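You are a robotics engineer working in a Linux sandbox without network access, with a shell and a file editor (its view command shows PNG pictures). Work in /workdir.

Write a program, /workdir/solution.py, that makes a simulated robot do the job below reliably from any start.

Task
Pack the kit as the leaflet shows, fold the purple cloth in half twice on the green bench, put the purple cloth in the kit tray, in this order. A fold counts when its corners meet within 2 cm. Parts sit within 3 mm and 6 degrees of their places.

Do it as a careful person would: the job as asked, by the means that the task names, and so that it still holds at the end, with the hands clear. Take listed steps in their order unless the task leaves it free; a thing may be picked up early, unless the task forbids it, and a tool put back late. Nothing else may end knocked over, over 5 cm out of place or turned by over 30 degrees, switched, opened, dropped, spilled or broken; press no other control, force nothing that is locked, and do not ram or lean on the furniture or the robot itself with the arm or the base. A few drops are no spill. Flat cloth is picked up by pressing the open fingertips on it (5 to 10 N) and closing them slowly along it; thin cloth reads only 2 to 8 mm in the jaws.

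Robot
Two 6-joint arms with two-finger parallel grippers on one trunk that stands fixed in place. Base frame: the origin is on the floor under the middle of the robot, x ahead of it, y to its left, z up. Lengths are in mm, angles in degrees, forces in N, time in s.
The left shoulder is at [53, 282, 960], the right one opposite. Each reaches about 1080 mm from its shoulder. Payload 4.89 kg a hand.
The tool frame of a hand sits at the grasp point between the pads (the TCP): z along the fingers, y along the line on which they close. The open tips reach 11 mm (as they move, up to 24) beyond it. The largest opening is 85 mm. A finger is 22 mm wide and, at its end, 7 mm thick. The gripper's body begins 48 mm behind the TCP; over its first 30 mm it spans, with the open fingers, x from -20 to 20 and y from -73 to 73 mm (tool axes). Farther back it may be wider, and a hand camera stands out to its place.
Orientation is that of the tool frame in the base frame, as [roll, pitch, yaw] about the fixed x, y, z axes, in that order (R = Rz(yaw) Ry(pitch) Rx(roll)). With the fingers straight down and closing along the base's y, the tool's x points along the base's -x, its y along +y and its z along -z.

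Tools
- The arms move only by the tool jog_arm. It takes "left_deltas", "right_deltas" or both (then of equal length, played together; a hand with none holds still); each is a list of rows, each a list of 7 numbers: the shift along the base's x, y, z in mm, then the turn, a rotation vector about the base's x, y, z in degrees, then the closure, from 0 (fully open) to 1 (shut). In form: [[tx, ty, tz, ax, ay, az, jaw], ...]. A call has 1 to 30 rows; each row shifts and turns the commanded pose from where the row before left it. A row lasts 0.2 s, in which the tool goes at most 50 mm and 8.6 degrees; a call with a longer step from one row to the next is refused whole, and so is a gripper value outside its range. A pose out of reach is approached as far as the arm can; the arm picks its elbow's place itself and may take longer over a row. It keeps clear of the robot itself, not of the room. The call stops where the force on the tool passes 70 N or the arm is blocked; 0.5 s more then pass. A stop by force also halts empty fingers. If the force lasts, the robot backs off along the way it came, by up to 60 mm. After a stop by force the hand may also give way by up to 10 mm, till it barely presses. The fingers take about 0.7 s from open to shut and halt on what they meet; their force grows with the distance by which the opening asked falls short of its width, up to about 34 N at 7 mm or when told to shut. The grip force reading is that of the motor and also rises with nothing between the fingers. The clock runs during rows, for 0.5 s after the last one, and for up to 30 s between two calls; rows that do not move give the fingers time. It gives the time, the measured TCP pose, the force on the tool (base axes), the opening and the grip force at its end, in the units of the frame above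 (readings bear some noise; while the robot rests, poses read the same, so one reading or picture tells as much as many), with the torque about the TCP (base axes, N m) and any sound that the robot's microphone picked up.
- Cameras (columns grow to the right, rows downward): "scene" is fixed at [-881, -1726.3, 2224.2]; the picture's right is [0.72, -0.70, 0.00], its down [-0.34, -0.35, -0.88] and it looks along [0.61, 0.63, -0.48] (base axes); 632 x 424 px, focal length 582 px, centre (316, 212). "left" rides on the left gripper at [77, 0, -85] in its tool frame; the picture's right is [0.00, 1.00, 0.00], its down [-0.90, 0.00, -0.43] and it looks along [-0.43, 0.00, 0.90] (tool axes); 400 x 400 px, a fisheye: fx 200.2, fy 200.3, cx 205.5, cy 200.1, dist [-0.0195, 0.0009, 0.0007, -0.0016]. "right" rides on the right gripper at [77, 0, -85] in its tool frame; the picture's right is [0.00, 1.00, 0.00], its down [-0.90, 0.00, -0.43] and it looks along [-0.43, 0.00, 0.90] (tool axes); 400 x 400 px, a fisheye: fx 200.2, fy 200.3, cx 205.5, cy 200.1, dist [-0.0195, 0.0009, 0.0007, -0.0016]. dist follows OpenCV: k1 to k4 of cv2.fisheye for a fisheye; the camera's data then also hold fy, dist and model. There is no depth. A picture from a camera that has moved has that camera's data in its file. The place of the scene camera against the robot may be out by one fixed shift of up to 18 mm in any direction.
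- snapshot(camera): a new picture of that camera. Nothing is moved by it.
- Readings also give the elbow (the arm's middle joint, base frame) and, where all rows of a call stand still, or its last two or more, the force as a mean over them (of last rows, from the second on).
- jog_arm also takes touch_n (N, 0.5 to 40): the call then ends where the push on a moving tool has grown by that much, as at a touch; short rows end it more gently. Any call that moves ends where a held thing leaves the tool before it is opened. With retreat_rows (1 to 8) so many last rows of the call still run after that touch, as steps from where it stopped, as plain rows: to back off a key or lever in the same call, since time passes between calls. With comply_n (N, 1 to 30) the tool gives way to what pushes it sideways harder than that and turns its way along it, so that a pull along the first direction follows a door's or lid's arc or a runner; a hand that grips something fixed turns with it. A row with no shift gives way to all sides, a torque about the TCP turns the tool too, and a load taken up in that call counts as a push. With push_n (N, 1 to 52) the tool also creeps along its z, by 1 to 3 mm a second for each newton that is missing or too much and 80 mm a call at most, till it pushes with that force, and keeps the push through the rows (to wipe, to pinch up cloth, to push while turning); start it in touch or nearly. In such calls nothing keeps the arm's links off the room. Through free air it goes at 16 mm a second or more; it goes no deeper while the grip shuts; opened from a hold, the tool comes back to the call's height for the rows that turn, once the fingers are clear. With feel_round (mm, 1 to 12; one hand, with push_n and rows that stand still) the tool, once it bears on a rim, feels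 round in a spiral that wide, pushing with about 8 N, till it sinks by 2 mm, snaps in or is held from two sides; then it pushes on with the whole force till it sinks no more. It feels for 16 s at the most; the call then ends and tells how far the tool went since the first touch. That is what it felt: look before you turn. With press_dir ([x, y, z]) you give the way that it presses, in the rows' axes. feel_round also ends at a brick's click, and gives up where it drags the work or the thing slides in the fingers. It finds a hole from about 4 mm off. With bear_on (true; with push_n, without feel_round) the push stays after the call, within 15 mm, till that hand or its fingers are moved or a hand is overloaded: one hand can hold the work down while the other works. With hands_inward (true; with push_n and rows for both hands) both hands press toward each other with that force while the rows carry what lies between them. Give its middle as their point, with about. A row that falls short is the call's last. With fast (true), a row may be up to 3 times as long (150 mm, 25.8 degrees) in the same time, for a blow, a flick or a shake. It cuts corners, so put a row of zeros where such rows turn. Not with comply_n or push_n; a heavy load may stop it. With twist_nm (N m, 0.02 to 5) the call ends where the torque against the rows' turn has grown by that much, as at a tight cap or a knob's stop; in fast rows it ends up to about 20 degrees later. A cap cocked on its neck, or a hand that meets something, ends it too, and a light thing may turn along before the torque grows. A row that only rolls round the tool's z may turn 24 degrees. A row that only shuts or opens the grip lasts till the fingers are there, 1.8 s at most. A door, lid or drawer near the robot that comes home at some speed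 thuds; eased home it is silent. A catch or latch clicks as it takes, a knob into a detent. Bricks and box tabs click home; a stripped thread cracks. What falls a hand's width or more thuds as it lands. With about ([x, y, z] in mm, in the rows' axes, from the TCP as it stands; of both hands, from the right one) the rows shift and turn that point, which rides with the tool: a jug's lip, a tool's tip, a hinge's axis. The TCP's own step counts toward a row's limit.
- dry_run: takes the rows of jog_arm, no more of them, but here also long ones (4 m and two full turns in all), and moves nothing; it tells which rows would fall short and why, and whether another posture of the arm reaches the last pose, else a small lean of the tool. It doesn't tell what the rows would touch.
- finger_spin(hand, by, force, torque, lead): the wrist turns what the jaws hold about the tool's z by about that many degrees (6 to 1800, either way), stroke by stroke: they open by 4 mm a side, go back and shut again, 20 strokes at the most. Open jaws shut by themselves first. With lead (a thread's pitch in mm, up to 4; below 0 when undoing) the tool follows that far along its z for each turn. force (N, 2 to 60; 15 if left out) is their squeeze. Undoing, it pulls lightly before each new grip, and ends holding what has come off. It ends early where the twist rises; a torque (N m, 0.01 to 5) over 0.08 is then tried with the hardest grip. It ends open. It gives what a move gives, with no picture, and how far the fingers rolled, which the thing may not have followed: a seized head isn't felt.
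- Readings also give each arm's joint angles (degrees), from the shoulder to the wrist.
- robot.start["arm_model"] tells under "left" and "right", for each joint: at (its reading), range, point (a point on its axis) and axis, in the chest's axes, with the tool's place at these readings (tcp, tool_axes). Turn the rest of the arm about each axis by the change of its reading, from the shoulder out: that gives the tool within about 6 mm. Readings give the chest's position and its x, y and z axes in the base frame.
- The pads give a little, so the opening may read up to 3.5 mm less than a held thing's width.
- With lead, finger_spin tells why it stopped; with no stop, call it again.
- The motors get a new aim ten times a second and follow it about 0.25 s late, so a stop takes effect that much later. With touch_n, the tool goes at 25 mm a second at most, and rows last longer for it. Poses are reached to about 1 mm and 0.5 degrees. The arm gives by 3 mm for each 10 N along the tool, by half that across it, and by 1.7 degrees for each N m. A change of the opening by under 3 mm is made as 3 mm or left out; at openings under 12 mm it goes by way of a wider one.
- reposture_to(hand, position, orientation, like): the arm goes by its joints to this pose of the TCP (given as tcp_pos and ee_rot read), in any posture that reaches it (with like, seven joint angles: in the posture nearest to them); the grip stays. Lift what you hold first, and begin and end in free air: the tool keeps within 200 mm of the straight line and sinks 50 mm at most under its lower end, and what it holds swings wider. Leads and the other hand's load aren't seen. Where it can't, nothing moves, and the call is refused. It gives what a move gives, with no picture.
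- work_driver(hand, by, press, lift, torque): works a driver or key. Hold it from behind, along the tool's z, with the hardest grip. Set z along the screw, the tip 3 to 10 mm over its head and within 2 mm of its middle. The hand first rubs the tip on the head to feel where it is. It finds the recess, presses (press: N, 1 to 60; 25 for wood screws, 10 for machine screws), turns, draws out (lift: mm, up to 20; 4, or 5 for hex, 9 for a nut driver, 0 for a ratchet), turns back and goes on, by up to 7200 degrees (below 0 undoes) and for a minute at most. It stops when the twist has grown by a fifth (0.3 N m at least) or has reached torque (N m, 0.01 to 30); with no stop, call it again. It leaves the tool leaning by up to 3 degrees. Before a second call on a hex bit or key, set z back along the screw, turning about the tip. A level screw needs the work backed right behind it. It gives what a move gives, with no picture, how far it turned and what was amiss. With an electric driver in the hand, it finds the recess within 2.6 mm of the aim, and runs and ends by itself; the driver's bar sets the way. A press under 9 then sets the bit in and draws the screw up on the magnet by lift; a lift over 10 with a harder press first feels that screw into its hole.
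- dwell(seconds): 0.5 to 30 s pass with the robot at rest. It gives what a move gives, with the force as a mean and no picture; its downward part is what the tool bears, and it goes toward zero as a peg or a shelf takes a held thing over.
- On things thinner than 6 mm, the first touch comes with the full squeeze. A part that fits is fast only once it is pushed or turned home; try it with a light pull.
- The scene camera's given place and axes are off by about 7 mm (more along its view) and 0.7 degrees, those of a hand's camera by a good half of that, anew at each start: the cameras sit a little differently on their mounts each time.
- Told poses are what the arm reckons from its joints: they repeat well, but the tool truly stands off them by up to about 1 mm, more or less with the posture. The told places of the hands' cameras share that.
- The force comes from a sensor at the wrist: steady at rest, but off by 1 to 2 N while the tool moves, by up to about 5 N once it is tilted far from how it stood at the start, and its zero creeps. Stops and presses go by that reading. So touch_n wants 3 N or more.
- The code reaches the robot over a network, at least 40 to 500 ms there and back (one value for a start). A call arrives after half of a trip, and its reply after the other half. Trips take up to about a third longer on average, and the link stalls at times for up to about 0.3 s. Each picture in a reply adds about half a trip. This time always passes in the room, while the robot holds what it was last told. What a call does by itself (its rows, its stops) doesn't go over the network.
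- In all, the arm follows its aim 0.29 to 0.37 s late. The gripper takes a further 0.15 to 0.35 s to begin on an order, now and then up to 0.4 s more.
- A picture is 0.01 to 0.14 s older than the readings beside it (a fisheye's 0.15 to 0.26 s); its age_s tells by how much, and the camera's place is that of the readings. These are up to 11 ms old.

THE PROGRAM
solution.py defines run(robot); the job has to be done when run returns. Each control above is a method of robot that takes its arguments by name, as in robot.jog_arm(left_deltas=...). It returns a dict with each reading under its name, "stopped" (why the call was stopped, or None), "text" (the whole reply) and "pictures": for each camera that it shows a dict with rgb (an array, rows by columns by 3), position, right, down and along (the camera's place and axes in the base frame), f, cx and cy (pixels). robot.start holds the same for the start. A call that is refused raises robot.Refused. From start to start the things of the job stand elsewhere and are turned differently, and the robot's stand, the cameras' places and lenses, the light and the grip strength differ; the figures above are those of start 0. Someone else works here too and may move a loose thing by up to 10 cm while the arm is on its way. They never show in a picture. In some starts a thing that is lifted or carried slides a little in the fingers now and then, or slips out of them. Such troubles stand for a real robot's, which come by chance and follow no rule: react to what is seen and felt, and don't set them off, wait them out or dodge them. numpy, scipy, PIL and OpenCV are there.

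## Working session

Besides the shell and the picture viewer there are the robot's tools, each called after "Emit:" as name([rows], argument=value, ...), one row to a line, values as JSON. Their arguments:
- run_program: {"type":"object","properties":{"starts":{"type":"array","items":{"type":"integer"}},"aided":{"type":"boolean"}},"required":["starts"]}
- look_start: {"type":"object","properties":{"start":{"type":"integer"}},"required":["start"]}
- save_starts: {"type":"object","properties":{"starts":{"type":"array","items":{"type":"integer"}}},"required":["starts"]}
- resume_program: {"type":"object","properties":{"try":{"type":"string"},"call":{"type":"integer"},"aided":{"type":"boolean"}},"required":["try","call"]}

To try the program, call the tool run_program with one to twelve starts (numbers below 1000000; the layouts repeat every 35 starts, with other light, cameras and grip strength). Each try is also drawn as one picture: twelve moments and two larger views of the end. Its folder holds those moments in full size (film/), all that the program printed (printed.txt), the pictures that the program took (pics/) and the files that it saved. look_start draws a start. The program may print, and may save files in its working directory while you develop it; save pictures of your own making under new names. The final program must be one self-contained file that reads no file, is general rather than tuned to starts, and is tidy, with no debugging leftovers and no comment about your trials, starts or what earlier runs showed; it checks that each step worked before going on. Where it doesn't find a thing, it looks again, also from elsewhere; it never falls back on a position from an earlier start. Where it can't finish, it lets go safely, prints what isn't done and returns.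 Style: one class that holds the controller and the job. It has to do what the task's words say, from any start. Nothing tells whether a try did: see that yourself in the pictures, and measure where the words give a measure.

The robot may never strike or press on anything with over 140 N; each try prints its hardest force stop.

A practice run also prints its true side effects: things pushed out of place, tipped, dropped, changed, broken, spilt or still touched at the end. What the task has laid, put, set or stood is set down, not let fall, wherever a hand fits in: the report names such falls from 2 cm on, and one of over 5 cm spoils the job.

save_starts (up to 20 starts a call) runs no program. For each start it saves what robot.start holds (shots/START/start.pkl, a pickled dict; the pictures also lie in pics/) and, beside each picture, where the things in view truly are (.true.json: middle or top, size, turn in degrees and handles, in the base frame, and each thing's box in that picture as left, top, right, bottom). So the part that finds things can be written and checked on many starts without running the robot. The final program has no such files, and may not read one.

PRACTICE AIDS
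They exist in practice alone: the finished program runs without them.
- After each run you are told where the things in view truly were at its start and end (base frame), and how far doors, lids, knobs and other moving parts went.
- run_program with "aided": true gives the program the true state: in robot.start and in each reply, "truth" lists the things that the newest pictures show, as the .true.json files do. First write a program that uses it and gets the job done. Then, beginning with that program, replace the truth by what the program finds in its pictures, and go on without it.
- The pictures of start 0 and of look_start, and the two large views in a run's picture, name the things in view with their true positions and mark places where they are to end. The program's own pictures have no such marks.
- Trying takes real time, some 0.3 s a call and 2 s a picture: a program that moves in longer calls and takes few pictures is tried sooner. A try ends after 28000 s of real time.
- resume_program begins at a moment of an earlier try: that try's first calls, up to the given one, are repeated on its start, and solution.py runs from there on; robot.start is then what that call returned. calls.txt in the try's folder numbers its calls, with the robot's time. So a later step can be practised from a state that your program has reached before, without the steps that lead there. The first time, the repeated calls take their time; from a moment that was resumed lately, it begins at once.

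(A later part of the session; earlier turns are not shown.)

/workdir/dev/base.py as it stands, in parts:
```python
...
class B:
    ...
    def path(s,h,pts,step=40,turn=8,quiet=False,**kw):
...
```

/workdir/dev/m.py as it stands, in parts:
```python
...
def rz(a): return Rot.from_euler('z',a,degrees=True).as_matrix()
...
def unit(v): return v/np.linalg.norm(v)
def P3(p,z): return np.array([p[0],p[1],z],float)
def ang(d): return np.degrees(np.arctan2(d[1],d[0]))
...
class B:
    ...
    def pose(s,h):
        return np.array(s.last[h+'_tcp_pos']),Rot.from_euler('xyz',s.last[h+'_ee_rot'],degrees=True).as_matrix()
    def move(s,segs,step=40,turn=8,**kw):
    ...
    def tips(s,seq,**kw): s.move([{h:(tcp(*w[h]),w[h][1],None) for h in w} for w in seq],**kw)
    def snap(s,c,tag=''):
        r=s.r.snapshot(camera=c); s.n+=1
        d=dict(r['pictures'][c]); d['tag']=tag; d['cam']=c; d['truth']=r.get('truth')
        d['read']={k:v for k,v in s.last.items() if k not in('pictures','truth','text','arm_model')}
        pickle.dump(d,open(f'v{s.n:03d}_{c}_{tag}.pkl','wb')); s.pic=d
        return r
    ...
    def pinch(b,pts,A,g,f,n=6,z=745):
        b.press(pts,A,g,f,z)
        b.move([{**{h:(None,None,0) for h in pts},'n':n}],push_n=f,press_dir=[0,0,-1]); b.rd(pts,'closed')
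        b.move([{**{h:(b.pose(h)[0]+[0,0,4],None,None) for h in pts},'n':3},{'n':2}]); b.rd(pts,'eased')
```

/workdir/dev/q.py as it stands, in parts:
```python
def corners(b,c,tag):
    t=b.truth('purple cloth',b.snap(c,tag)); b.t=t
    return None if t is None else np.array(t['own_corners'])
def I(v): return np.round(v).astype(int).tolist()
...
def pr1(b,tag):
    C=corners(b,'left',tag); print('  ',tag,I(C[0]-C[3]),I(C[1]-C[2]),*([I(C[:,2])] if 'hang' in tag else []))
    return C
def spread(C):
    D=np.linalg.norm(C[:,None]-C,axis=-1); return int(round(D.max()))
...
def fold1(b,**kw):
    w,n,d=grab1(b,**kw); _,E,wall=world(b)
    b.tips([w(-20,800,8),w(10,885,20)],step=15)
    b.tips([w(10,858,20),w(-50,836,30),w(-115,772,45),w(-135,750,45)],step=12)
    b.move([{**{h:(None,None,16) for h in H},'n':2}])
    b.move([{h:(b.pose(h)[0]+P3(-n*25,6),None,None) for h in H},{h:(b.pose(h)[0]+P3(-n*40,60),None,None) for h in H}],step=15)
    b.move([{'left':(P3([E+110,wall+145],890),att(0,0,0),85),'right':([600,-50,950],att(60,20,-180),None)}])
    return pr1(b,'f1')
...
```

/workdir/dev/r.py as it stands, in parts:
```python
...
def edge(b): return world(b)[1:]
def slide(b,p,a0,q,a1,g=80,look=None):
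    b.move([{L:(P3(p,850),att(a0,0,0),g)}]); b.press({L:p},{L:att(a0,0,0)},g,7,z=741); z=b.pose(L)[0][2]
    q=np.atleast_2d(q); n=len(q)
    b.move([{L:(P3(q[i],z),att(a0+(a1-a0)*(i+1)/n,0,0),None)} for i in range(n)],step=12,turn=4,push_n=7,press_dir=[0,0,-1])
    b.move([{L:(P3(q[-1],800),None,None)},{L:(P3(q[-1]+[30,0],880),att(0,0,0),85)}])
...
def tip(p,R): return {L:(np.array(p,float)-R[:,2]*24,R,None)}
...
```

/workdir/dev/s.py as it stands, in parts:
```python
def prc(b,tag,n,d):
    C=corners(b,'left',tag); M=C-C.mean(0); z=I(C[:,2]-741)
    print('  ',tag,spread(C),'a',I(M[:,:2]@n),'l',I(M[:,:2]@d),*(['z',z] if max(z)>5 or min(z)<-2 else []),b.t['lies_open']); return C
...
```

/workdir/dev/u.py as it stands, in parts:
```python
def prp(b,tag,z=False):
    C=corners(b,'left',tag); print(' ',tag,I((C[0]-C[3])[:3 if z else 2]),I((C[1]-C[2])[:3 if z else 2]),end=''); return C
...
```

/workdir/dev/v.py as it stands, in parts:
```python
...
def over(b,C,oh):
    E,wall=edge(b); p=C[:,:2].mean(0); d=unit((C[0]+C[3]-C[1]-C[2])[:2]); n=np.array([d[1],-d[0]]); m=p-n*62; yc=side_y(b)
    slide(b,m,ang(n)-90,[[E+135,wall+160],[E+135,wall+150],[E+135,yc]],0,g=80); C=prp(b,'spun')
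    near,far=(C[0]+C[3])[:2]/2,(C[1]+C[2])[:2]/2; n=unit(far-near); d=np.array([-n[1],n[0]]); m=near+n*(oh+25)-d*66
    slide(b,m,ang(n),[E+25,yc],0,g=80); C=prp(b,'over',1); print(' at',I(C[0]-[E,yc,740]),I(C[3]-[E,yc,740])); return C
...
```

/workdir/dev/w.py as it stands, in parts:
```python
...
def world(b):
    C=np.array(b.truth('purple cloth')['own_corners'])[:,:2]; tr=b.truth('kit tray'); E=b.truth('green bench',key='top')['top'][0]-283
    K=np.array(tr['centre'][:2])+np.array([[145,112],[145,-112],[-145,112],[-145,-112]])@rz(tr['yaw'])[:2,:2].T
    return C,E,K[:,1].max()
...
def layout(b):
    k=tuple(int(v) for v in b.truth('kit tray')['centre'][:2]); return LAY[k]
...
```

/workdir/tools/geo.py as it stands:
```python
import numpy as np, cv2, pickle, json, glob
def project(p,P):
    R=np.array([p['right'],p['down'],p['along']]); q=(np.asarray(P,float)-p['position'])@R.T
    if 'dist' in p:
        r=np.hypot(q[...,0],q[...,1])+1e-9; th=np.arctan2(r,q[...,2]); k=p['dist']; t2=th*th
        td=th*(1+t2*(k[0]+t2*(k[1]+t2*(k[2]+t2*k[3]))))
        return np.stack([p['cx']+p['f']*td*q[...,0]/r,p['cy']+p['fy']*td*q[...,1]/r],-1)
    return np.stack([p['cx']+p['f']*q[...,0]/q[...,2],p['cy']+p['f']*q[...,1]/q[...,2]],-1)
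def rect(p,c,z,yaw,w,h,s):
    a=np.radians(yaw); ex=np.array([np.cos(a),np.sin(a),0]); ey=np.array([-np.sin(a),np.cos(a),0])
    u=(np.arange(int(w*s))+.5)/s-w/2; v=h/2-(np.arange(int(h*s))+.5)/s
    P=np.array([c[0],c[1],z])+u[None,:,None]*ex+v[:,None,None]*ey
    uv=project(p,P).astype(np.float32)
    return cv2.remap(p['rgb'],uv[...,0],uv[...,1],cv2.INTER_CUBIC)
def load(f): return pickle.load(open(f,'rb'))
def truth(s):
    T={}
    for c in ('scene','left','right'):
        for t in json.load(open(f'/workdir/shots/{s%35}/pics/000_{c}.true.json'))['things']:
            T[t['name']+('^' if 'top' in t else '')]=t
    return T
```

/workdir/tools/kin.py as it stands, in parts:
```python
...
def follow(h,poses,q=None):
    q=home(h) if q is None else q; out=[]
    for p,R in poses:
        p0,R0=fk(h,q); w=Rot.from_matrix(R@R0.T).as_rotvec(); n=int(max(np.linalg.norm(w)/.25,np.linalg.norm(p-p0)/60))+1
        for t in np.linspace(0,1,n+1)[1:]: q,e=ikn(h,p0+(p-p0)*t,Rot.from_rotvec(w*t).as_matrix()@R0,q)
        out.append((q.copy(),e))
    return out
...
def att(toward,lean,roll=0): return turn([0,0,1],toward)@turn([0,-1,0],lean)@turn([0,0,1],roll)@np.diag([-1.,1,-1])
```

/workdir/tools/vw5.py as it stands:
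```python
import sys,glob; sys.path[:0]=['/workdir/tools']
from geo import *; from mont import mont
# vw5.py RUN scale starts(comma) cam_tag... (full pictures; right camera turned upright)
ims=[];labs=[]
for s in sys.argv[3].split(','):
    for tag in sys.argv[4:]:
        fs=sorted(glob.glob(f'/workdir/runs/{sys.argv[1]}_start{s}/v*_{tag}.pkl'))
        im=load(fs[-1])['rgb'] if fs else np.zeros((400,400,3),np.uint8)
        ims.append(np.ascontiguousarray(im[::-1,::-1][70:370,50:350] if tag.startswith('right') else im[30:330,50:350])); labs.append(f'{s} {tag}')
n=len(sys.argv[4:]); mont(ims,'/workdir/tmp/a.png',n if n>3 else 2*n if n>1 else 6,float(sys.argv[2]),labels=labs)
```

```bash
cd /workdir && for f in runs/031_*/printed.txt runs/032_*/printed.txt; do echo $f; cut -c1-150 $f | tail -12; done; ls runs/030_start10 runs/032_start21; python tools/vw5.py 030 0.9 10,21,22 right_under right_took
```

```text
runs/031_start10/printed.txt
   f1 [4, 5, -1] [4, 4, 0]
   g,f,bias,inn 85 9 6 35 bite2 N,F [-12, -10] [77, -90, -81, 70] 2.3
   old-1 23 a [5, 1, -6, 0] l [-1, 10, 4, -13] 0.24
   long-1 23 a [3, 1, -2, -2] l [0, 11, 1, -11] 0.25
   old+1 30 a [4, 1, -5, 1] l [4, -12, -9, 18] 0.26
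   edge-1 26 a [3, 4, -2, -4] l [3, -11, -6, 14] 0.26
   edge+1 23 a [1, 6, -1, -5] l [0, 9, 3, -11] 0.26
   edge+1 24 a [0, 7, -3, -5] l [0, 8, 3, -12] 0.26
   f2 23 a [1, 7, -2, -6] l [0, 8, 3, -11] 0.29
   hop 85 y (25, 0) gap 4.3
   hang1 31 a [0, -12, -6, 17] l [-4, 5, 4, -6] z [102, 98, 94, 97] 0.16
   hop1 25 a [0, -10, -2, 13] l [-5, 4, 6, -5] 0.29
runs/031_start14/printed.txt
   f1 [2, 7, -1] [2, 6, 0]
   g,f,bias,inn 85 9 3 20 bite2 N,F [-10, -28] [71, -81, -85, 57] 3.2
   old-1 38 a [15, -12, -14, 11] l [-4, 13, 8, -17] 0.25
   long-1 24 a [5, -5, -6, 5] l [1, 8, 4, -14] 0.24
   old+1 30 a [3, -3, -1, 2] l [-1, -10, -8, 19] 0.26
   edge-1 39 a [7, -3, -10, 5] l [5, -13, -14, 22] z [18, 3, 3, 2] 0.26
   edge+1 31 a [3, 5, -4, -4] l [3, 4, 7, -15] z [2, 0, 0, 22] 0.25
   edge+1 29 a [-2, 6, 0, -4] l [6, 4, 4, -14] z [3, 0, 0, 20] 0.25
   f2 23 a [-3, 4, -1, 1] l [7, 4, 4, -15] 0.27
   hop 85 x (0, 25) gap 7.0
   hang1 35 a [-8, 4, 2, 2] l [-2, 4, -1, -2] z [105, 99, 93, 128] 0.14
   hop1 37 a [1, -10, -13, 23] l [4, 0, -6, 3] z [10, 1, 0, 0] 0.27
runs/031_start19/printed.txt
   f1 [3, 8, -1] [1, 8, 0]
   g,f,bias,inn 60 9 3 35 bite2 N,F [-7, -23] [92, -99, -105, 82] 9.3
   old-1 46 a [18, -20, -10, 11] l [-10, 17, 7, -14] 0.26
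   long-1 46 a [18, -20, -7, 8] l [-10, 17, 6, -13] 0.27
   old+1 43 a [18, -15, -4, 2] l [10, -17, -8, 16] 0.28
   edge-1 48 a [18, -16, -7, 4] l [14, -20, -8, 15] 0.28
   edge+1 47 a [21, -14, -7, 1] l [-12, 17, 7, -12] z [0, 10, 2, 1] 0.28
   edge+1 44 a [19, -14, -6, 1] l [-11, 17, 7, -12] z [0, 10, 2, 2] 0.28
   f2 44 a [19, -14, -6, 1] l [-11, 16, 6, -11] z [0, 10, 2, 1] 0.29
   hop 60 y (35, 10) gap 6.0
   hang1 36 a [-7, -1, -4, 13] l [4, 4, -6, 0] z [74, 109, 93, 88] 0.15
   hop1 30 a [-2, -4, -4, 9] l [16, -6, -12, 1] z [0, 16, 11, 1] 0.23
runs/031_start21/printed.txt
   g,f,bias,inn 85 9 0 35 bite2 N,F [-4, -15] [73, -77, -82, 66] 5.5
   old-1 24 a [8, 0, 8, -15] l [5, 3, -7, 0] 0.25
   long-1 35 a [10, 2, 11, -22] l [4, 3, -8, 2] 0.26
   old+1 53 a [12, 1, 20, -33] l [-2, -9, 8, 3] 0.27
   edge-1 162 a [-72, 43, 38, -8] l [-10, -22, 16, 16] z [-116, -83, 0, 6] 0.28
   edge+1 175 a [-63, -6, 64, 4] l [24, 18, -28, -14] z [-107, -112, 1, 11] 0.3
   edge+1 191 a [-72, -16, 76, 12] l [21, 24, -33, -12] z [-108, -116, 1, 9] 0.3
   f2 287 a [-148, -20, 122, 46] l [19, 79, -79, -19] z [-738, -739, -738, -740] 0.37
STOP stopped in row 6 (left hand): the held thing left the tool; the commanded pose is now the 
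   hop 70 y (0, 0) gap 0.0
   hang1 287 a [-19, -79, 79, 19] l [-148, -20, 122, 46] z [-738, -739, -738, -740] 0.37
   hop1 287 a [-19, -79, 79, 19] l [-148, -20, 122, 46] z [-738, -739, -738, -740] 0.37
runs/031_start22/printed.txt
   f1 [6, 4, -1] [1, 2, 0]
   g,f,bias,inn 85 9 3 35 bite2 N,F [-21, -20] [70, -91, -84, 63] 3.2
   old-1 27 a [0, -3, 11, -8] l [4, 12, -11, -4] z [16, 9, 4, 15] 0.25
   long-1 29 a [-2, -3, 14, -9] l [3, 12, -10, -5] 0.26
   old+1 28 a [-2, 0, 15, -13] l [-2, -10, 7, 5] 0.27
   edge-1 25 a [2, -2, 12, -12] l [2, -12, 4, 6] 0.26
   edge+1 20 a [4, -4, 10, -10] l [-1, 8, -4, -3] z [2, 10, 0, 3] 0.25
   edge+1 19 a [3, -3, 9, -10] l [1, 8, -4, -4] z [2, 9, 0, 3] 0.26
   f2 20 a [4, -2, 10, -10] l [0, 8, -4, -4] z [2, 10, 0, 4] 0.29
   hop 70 x (0, 0) gap 10.4
   hang1 32 a [-2, -3, 11, -7] l [2, -1, 12, -13] z [93, 88, 94, 101] 0.12
   hop1 22 a [-2, -8, 5, 5] l [3, -2, 11, -11] z [5, 9, 0, 4] 0.26
runs/031_start25/printed.txt
   g,f,bias,inn 70 9 3 35 bite2 N,F [0, -11] [95, -94, -93, 83] 6.6
   old-1 167 a [-1, -23, 25, -1] l [63, -103, 15, 25] z [0, 0, 4, 6] 0.3
   long-1 177 a [4, -41, 35, 1] l [72, -100, 8, 21] 0.3
   old+1 175 a [4, -59, 53, 2] l [73, -91, 19, -1] 0.32
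   edge-1 166 a [-18, -62, 70, 11] l [60, -57, 16, -18] z [-1, -69, 0, 2] 0.33
   edge+1 206 a [-12, -92, 78, 26] l [28, 33, -40, -20] z [-96, -87, 1, 12] 0.31
   edge+1 207 a [-18, -90, 82, 27] l [28, 26, -38, -16] z [-100, -95, 1, 15] 0.3
   f2 212 a [-24, -89, 83, 30] l [19, 27, -38, -8] z [-107, -104, 1, 13] 0.31
   hop 70 x (0, 35) gap 26.5
STOP stopped in row 3 (left hand): the force on the tool passed its limit at 70 N (the readings
   hang1 191 a [-21, -6, 14, 14] l [-18, -61, 69, 9] z [-105, -130, 9, 30] 0.22
   hop1 191 a [-22, -6, 32, -6] l [-34, -54, 71, 16] z [-135, -139, 1, 6] 0.24
runs/031_start5/printed.txt
   f1 [6, 6, -1] [-5, 6, 0]
   g,f,bias,inn 85 9 3 35 bite2 N,F [-17, -27] [80, -97, -98, 72] 2.3
   old-1 41 a [17, -24, 5, 3] l [4, 2, 2, -8] 0.25
   long-1 43 a [14, -27, 14, -1] l [3, 8, -2, -9] 0.24
   old+1 44 a [15, -27, 12, -1] l [0, -10, -8, 18] z [0, 10, 0, 0] 0.24
   edge-1 53 a [12, -33, 18, 2] l [-1, -12, 1, 13] z [0, 9, 0, 0] 0.24
   edge+1 48 a [16, -30, 10, 4] l [0, 12, -1, -11] z [2, 9, 0, 2] 0.23
   edge+1 45 a [14, -28, 12, 2] l [0, 12, -2, -10] z [1, 6, 0, 2] 0.24
   f2 44 a [14, -28, 12, 2] l [1, 11, -3, -9] z [1, 6, 0, 2] 0.25
   hop 60 x (10, 35) gap 4.7
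   hang1 47 a [0, -6, 2, 4] l [14, -27, 12, 0] z [89, 67, 90, 98] 0.15
   hop1 48 a [-3, -12, 6, 9] l [15, -31, 13, 4] 0.24
runs/031_start6/printed.txt
   f1 [3, 9, -1] [5, 9, 0]
   g,f,bias,inn 85 9 3 50 bite2 N,F [-1, -15] [86, -86, -92, 77] 2.4
   old-1 22 a [9, -9, -6, 6] l [2, 8, -1, -9] 0.24
   long-1 18 a [6, -6, -4, 4] l [4, 5, 1, -10] 0.23
   old+1 24 a [5, -5, -4, 3] l [-2, -6, -7, 16] 0.25
   edge-1 27 a [9, -8, -6, 6] l [3, -8, -9, 15] 0.25
   edge+1 20 a [6, -7, -3, 3] l [3, 6, 3, -11] 0.23
   edge+1 17 a [5, -5, -4, 3] l [3, 4, 3, -11] 0.23
   f2 16 a [5, -5, -4, 3] l [3, 4, 3, -10] 0.26
   hop 70 y (35, 0) gap 6.7
   hang1 20 a [-8, -4, -2, 12] l [2, -2, -2, 2] z [85, 87, 82, 83] 0.15
   hop1 15 a [-6, -3, 0, 8] l [3, -4, -6, 6] 0.25
runs/032_start21/printed.txt
   over [-6, -64, -4] [-10, -61, -6]
   over -4 [-7, -64, -5] [-12, -60, -7]
   over -4 [-9, -65, -8] [-12, -62, -11]
   over -4 [-10, -64, -11] [-13, -61, -15]
   over 10 [-3, -65, -3] [-8, -62, -6]
   took 1.6 [-2.6, 0.4, -1.9]
   held [0, -12, 1] [-9, -9, 5]
   bite 5 far [0, -2, 0] held [-136, -6, 42]
   T -30
   laid 231 x [63, -167, 54, 49] y [2, -15, 12, 0] z [0, -4, 21, 0] 0.36
REACH ['left hand out of reach, approached as far as the arm can']
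   f2 233 x [61, -169, 61, 47] y [1, -17, 16, 0] z [0, -4, 6, 0] 0.36
runs/030_start10:
calls.txt
film
film.png
pics
printed.txt
solution.py
v001_left_drag.pkl
v002_left_bite.pkl
v003_left_f1.pkl
v004_left_spun.pkl
v005_right_under.pkl
v006_left_under.pkl
v007_right_took.pkl
v008_right_arc75.pkl
v009_right_arc150.pkl
v010_left_arc.pkl
v011_right_laid.pkl
v012_left_laid.pkl
v013_left_f2.pkl

runs/032_start21:
calls.txt
film
film.png
pics
printed.txt
solution.py
v001_left_f1.pkl
v002_left_spun.pkl
v003_left_spun.pkl
v004_left_spun.pkl
v005_left_spun.pkl
v006_left_spun.pkl
v007_right_under.pkl
v008_left_under.pkl
v009_right_took.pkl
v010_left_took.pkl
v011_left_pulled.pkl
v012_right_arc90.pkl
v013_right_arc140.pkl
v014_left_arc.pkl
v015_right_laid.pkl
v016_left_laid.pkl
v017_right_f2.pkl
v018_left_f2.pkl
```

View /workdir/tmp/a.png

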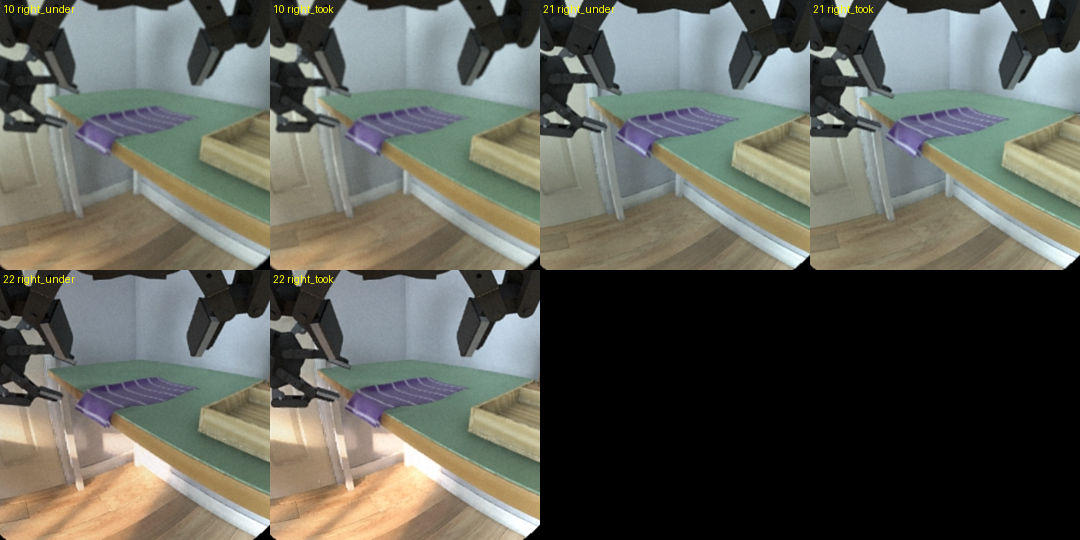

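```bash
cd /workdir && cat > tmp/k4.py <<'E'
import sys; sys.path[:0]=['/workdir/tools','/workdir/tmp']
from kin import *; from k2 import room
SG={'left':-1,'right':1}
def hatt(h,br,lean,roll): return att(SG[h]*br,lean,(0 if h=='left' else -180)-SG[h]*roll)
for E,yr in ((592,200),(592,300),(592,400),(642,200),(642,300),(642,360)):
  for br,r0 in ((52,14),(52,25),(60,14)):
    ps=[(np.array([630,-200,1000.]),att(0,0,-60)),(np.array([600,-50,950.]),att(60,20,-180))]+[(np.array([560,-50,950.]),att(60,20,r)) for r in(-60,60)]+[(np.array([E-60,yr-160,860.]),hatt('right',br,40,r0))]
    R=hatt('right',br,80,r0)
    for back in (70,0): ps.append((np.array([E+6,yr,686.])-R[:,2]*(24+back),R))
    o=follow('right',ps); print(E,yr,br,r0,[int(q[5]) for q,e in o],[int(q[4]) for q,e in o][-3:],[int(q[3]) for q,e in o][-3:],round(max(e for q,e in o)))
E
python tmp/k4.py; cat runs/037_start21/calls.txt | cut -c1-110 | sed -n 17,50p
```

```text
592 200 52 14 [68, 139, 20, -99, -186, -169, -169] [73, 69, 72] [187, 254, 244] 0
592 200 52 25 [68, 139, 20, -99, -175, -158, -158] [73, 69, 72] [187, 254, 244] 0
592 200 60 14 [68, 139, 20, -99, -194, -172, -171] [67, 56, 60] [184, 251, 242] 0
592 300 52 14 [68, 139, 20, -99, -178, -168, -167] [79, 78, 79] [183, 242, 232] 0
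592 300 52 25 [68, 139, 20, -99, -167, -157, -156] [79, 78, 79] [183, 242, 232] 0
592 300 60 14 [68, 139, 20, -99, -186, -170, -169] [73, 66, 68] [180, 241, 231] 0
592 400 52 14 [68, 139, 20, -99, -172, -166, -166] [84, 85, 85] [176, 229, 217] 0
592 400 52 25 [68, 139, 20, -99, -161, -155, -155] [84, 85, 85] [176, 229, 217] 0
592 400 60 14 [68, 139, 20, -99, -180, -169, -168] [78, 73, 75] [174, 229, 217] 0
642 200 52 14 [68, 139, 20, -99, -188, -170, -169] [72, 66, 69] [183, 248, 238] 0
642 200 52 25 [68, 139, 20, -99, -177, -159, -158] [72, 66, 69] [183, 248, 238] 0
642 200 60 14 [68, 139, 20, -99, -196, -173, -172] [66, 54, 58] [179, 245, 236] 0
642 300 52 14 [68, 139, 20, -99, -180, -168, -168] [77, 75, 76] [179, 238, 227] 0
642 300 52 25 [68, 139, 20, -99, -169, -157, -157] [77, 75, 76] [179, 238, 227] 0
642 300 60 14 [68, 139, 20, -99, -188, -171, -170] [71, 63, 66] [176, 236, 225] 0
642 360 52 14 [68, 139, 20, -99, -177, -167, -167] [80, 79, 80] [175, 230, 218] 0
642 360 52 25 [68, 139, 20, -99, -166, -156, -156] [80, 79, 80] [175, 230, 218] 0
642 360 60 14 [68, 139, 20, -99, -185, -170, -169] [74, 67, 70] [173, 229, 217] 0
17 42.5 s jog_arm
18 42.8 s snapshot
19 46.8 s jog_arm
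20 48.3 s jog_arm
21 51.2 s jog_arm
22 56.9 s jog_arm
23 58.7 s jog_arm
24 59.0 s snapshot
25 61.0 s jog_arm
26 62.5 s jog_arm
27 65.4 s jog_arm
28 67.6 s jog_arm
29 70.0 s jog_arm
30 70.3 s snapshot
31 77.3 s jog_arm
32 81.4 s jog_arm
33 92.0 s jog_arm
34 93.2 s dwell
35 93.5 s snapshot
36 96.4 s jog_arm
37 96.7 s snapshot
38 100.4 s jog_arm
39 103.4 s jog_arm
40 105.5 s jog_arm
41 105.8 s snapshot
42 106.2 s snapshot
43 110.5 s jog_arm
44 110.8 s snapshot
45 111.3 s snapshot
46 113.5 s jog_arm
47 116.8 s jog_arm
48 122.7 s jog_arm
49 123.0 s snapshot
50 124.7 s jog_arm
```

```bash
cd /workdir && cat > dev/x.py <<'E'
X,Y=np.eye(2)
def side(b,yl,yr,zt,bite,br=52,lean=80,g=48,r0=14,unwind=(-60,60)):
    E,wall=edge(b); ys={'left':yl-bite,'right':yr+bite}; x=E+6
    A={h:hatt(h,br,lean,r0) for h in H}
    def w(back,dy,gap): return {h:(np.array([x,ys[h]-SG[h]*dy,zt])-A[h][:,2]*(24+back),A[h],gap) for h in H}
    b.move([{'right':([560,-50,950],att(60,20,r),None)} for r in unwind]+[{'left':([E-40,ys['left']+120,850],hatt('left',br,35,0),g),'right':([E-60,ys['right']-160,860],hatt('right',br,40,45),g)},w(70,14,g),w(25,12,g)],step=30)
    b.move([w(-3,0,g)],step=10,touch_n=8); F=[I(b.last[h+'_contact_force']) for h in H]; b.r.dwell(seconds=.5); b.snap('right','under')
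    b.move([{**w(0,0,0),'n':6},{'n':3}]); print('  took',[b.last[h+'_finger_gap'] for h in H],*([F] if np.abs(F).max()>3 else []),end=''); C=prp(b,'took',1)
    p,R=b.pose(L); print(' in tool',*[I((c-p)@R) for c in C if c[2]<735])
    return ys,C
def flip(b,C,ys,zt,fi,zr,sq,wd,short,ydes,rl=255,rr=260,br=52,lean=80,r0=14,bl=75):
    E,wall=edge(b); far0=far=C[fi].mean(0); xc=far[0]-130
    def w(x,z,roll,u,sq=0):
        return {h:tip([x,ys[h]+SG[h]*sq,z if h=='left' else max(z,741+zr*(u>.5))],hatt(h,br+((bl if h=='left' else 58)-br)*u,lean+(48-lean)*min(1,1.3*u),min(roll,rl if h=='left' else rr)))[L] for h in H}
    b.move([w(E-22,zt+6,r0+20,0,sq*.3),w(E-30,735,90,.1,sq),w(E-22,775,135,.2,sq),w(E+15,815,165,.35,sq),w(xc,838,185,.5,sq)],step=12)
    C=corners(b,L,'arc'); far=C[fi].mean(0); print('   Fy',I(b.last['left_contact_force'][1]),'far moved',I(far-far0)[:2],end='')
    e=ydes(C)
    for h in H: ys[h]+=e[h]
    b.move([w(xc+65,805,215,.8,sq*.8),w(far[0]-short-8,772,270,1,sq*.4),w(far[0]-short,754,270,1,2)],step=10); b.snap('right','laid'); C=corners(b,L,'laid'); print(I(C[fi].mean(0)-far)[:2],'F',[I(b.last[h+'_contact_force']) for h in H])
    b.move([{**{h:(None,None,14) for h in H},'n':3}]); mid=(ys['left']+ys['right'])/2
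    b.move([{h:(b.pose(h)[0]+[wd[0],-SG[h]*wd[1],wd[2]],None,None) for h in H},{h:(b.pose(h)[0]+[wd[0],-SG[h]*(wd[1]+20),60],None,None) for h in H}],step=8)
    b.move([{'left':([E+100,mid+60,880],hatt('left',30,20,100),None),'right':([600,-50,950],att(60,20,-90),None)},{'left':([E+150,mid,880],att(0,0,0),85)}])
def fold2s(b,C,oh=61,bite=26,zr=20,sq=12,wd=(10,24,6),short=8):
    C=over(b,C,oh); k=(C[0]+C[3])/2; zt=min(k[2]+11,688); ys,C=side(b,k[1],k[1]-132,zt,bite)
    flip(b,C,ys,zt,[1,2],zr,sq,wd,short,lambda C:dict.fromkeys(H,C[1:3,1].mean()-22-ys['left'])); return prc(b,'f2',X,Y)
def fold1s(b,oh=61,bite=26,zr=20,sq=12,wd=(10,24,6),short=8,dy=0):
    C,E,wall=world(b); c=C.mean(0); yaw=ang(C[0]+C[3]-C[1]-C[2])-90
    yr=max(wall+41,min(wall+95,-420+np.sqrt(1045**2-(E+132)**2))); yc=yr-bite+130
    slide(b,c+rz(yaw)[:2,:2]@[-50,0],yaw,[E+90,yc],0); C=corners(b,L,'drag')[:,:2]
    d=unit(C[0]-C[1]); n=np.array([d[1],-d[0]]); slide(b,(C[0]+C[1])/2+n*(oh+25),ang(n),[E+25,yc],0); C=corners(b,L,'over'); print(' room',round(yr-wall),'at',I(C[0]-[E,yc,740]),I(C[1]-[E,yc,740]))
    zt=min(C[:2,2].mean()+11,688); ys,C=side(b,C[0,1],C[1,1],zt,bite,unwind=(60,))
    flip(b,C,ys,zt,[2,3],max(zr,min(45,95-(yr-wall))),sq,wd,short,lambda C:{'left':C[3,1]-22-ys['left']+dy,'right':C[2,1]+22-ys['right']+dy}); return pr1(b,'f1')
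def scoop(b,C,way,g,s,out=3,f=8,rel='press'):
    K=np.array(b.t['corners'])[:,:2]; mid=np.array(b.t['centre'][:2]); k=C[:,:2].mean(0); sx,sy=np.sign(k-mid)
    o={'x':X*sx,'y':Y*sy,'d':unit(X*sx+Y*sy)}[way]; t=np.array([-o[1],o[0]]); t*=np.sign(t@(mid-k)+1e-6)
    p=k+o*(((C[:,:2]-k)@o).max()+out-g/2)+t*s; a=(ang(o)-90+135)%180-135; A=att(a,0,0)
    b.pinch({L:p},{L:A},g,f,n=max(6,g//7),z=747); print('   scoop',way,g,s,out,rel,'gap',b.last['left_finger_gap']); prc(b,'got',X,Y)
    v=unit(mid-p); Lh=np.linalg.norm(2*mid-k-p)-g*.4
    b.tips([{L:(P3(p+v*15,790),A)},{L:(P3(p+v*Lh*.8,765+Lh),A)}],step=12); prc(b,'hang',X,Y); b.snap('right','hang')
    b.tips([{L:(P3(p+v*Lh*.8,745+Lh-15),A)},{L:(P3(p+v*Lh*.45,745+Lh*.62),A)},{L:(P3(p+v*5,775),A)},{L:(P3(p-v*10,755),A)}],step=10); b.snap('right','down'); prc(b,'down',X,Y)
    if rel=='press':
        b.move([{L:(None,None,None),'n':5}],push_n=5,press_dir=[0,0,-1]); b.move([{L:(None,None,g),'n':10}],push_n=5,press_dir=[0,0,-1])
    else: b.move([{L:(None,None,25),'n':4}])
    q=b.pose(L)[0]; b.move([{L:(q+[0,0,45],None,None)},{L:(P3(mid+[30,0],880),att(0,0,0),85)}],step=20); return prc(b,'f3',X,Y)
def spy(b):
    m=b.t['centre']; b.move([{'right':([m[0]-130,m[1]-190,830],att(55,55,0),None)}])
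E
cat > dev/c28.py <<'E'
def run(robot):
    import os
    try: print(os.path.exists('/workdir/tmp/k4.py'))
    except Exception as e: print(e)
    b=B(robot); k=layout(b)
    e,V,S={21:(0,{},('d',60,0)),22:(0,dict(wd=(20,16,6)),('x',50,14)),10:(0,dict(wd=(4,28,4)),('y',50,14)),14:(0,dict(zr=45),('d',85,0)),6:(0,dict(zr=45,bite=30),('x',70,14)),25:(0,dict(zr=45),('d',44,0)),
      5:(1,{},('d',60,0,3,8,'free')),19:(1,dict(zr=45),('x',50,14,3,8,'free')),7:(1,{},('y',70,14)),16:(1,{},('d',70,0))}[k]
    C=fold1s(b) if e else fold1(b,dx=(6,-1.5))
    C=fold2s(b,C,**V)
    if spread(C)<45: spy(b); scoop(b,C,*S)
E
cat dev/m.py dev/w.py dev/q.py dev/r.py dev/s.py dev/u.py dev/v.py dev/x.py dev/c28.py > solution.py; python -m py_compile solution.py
```

```text
(no output)
```

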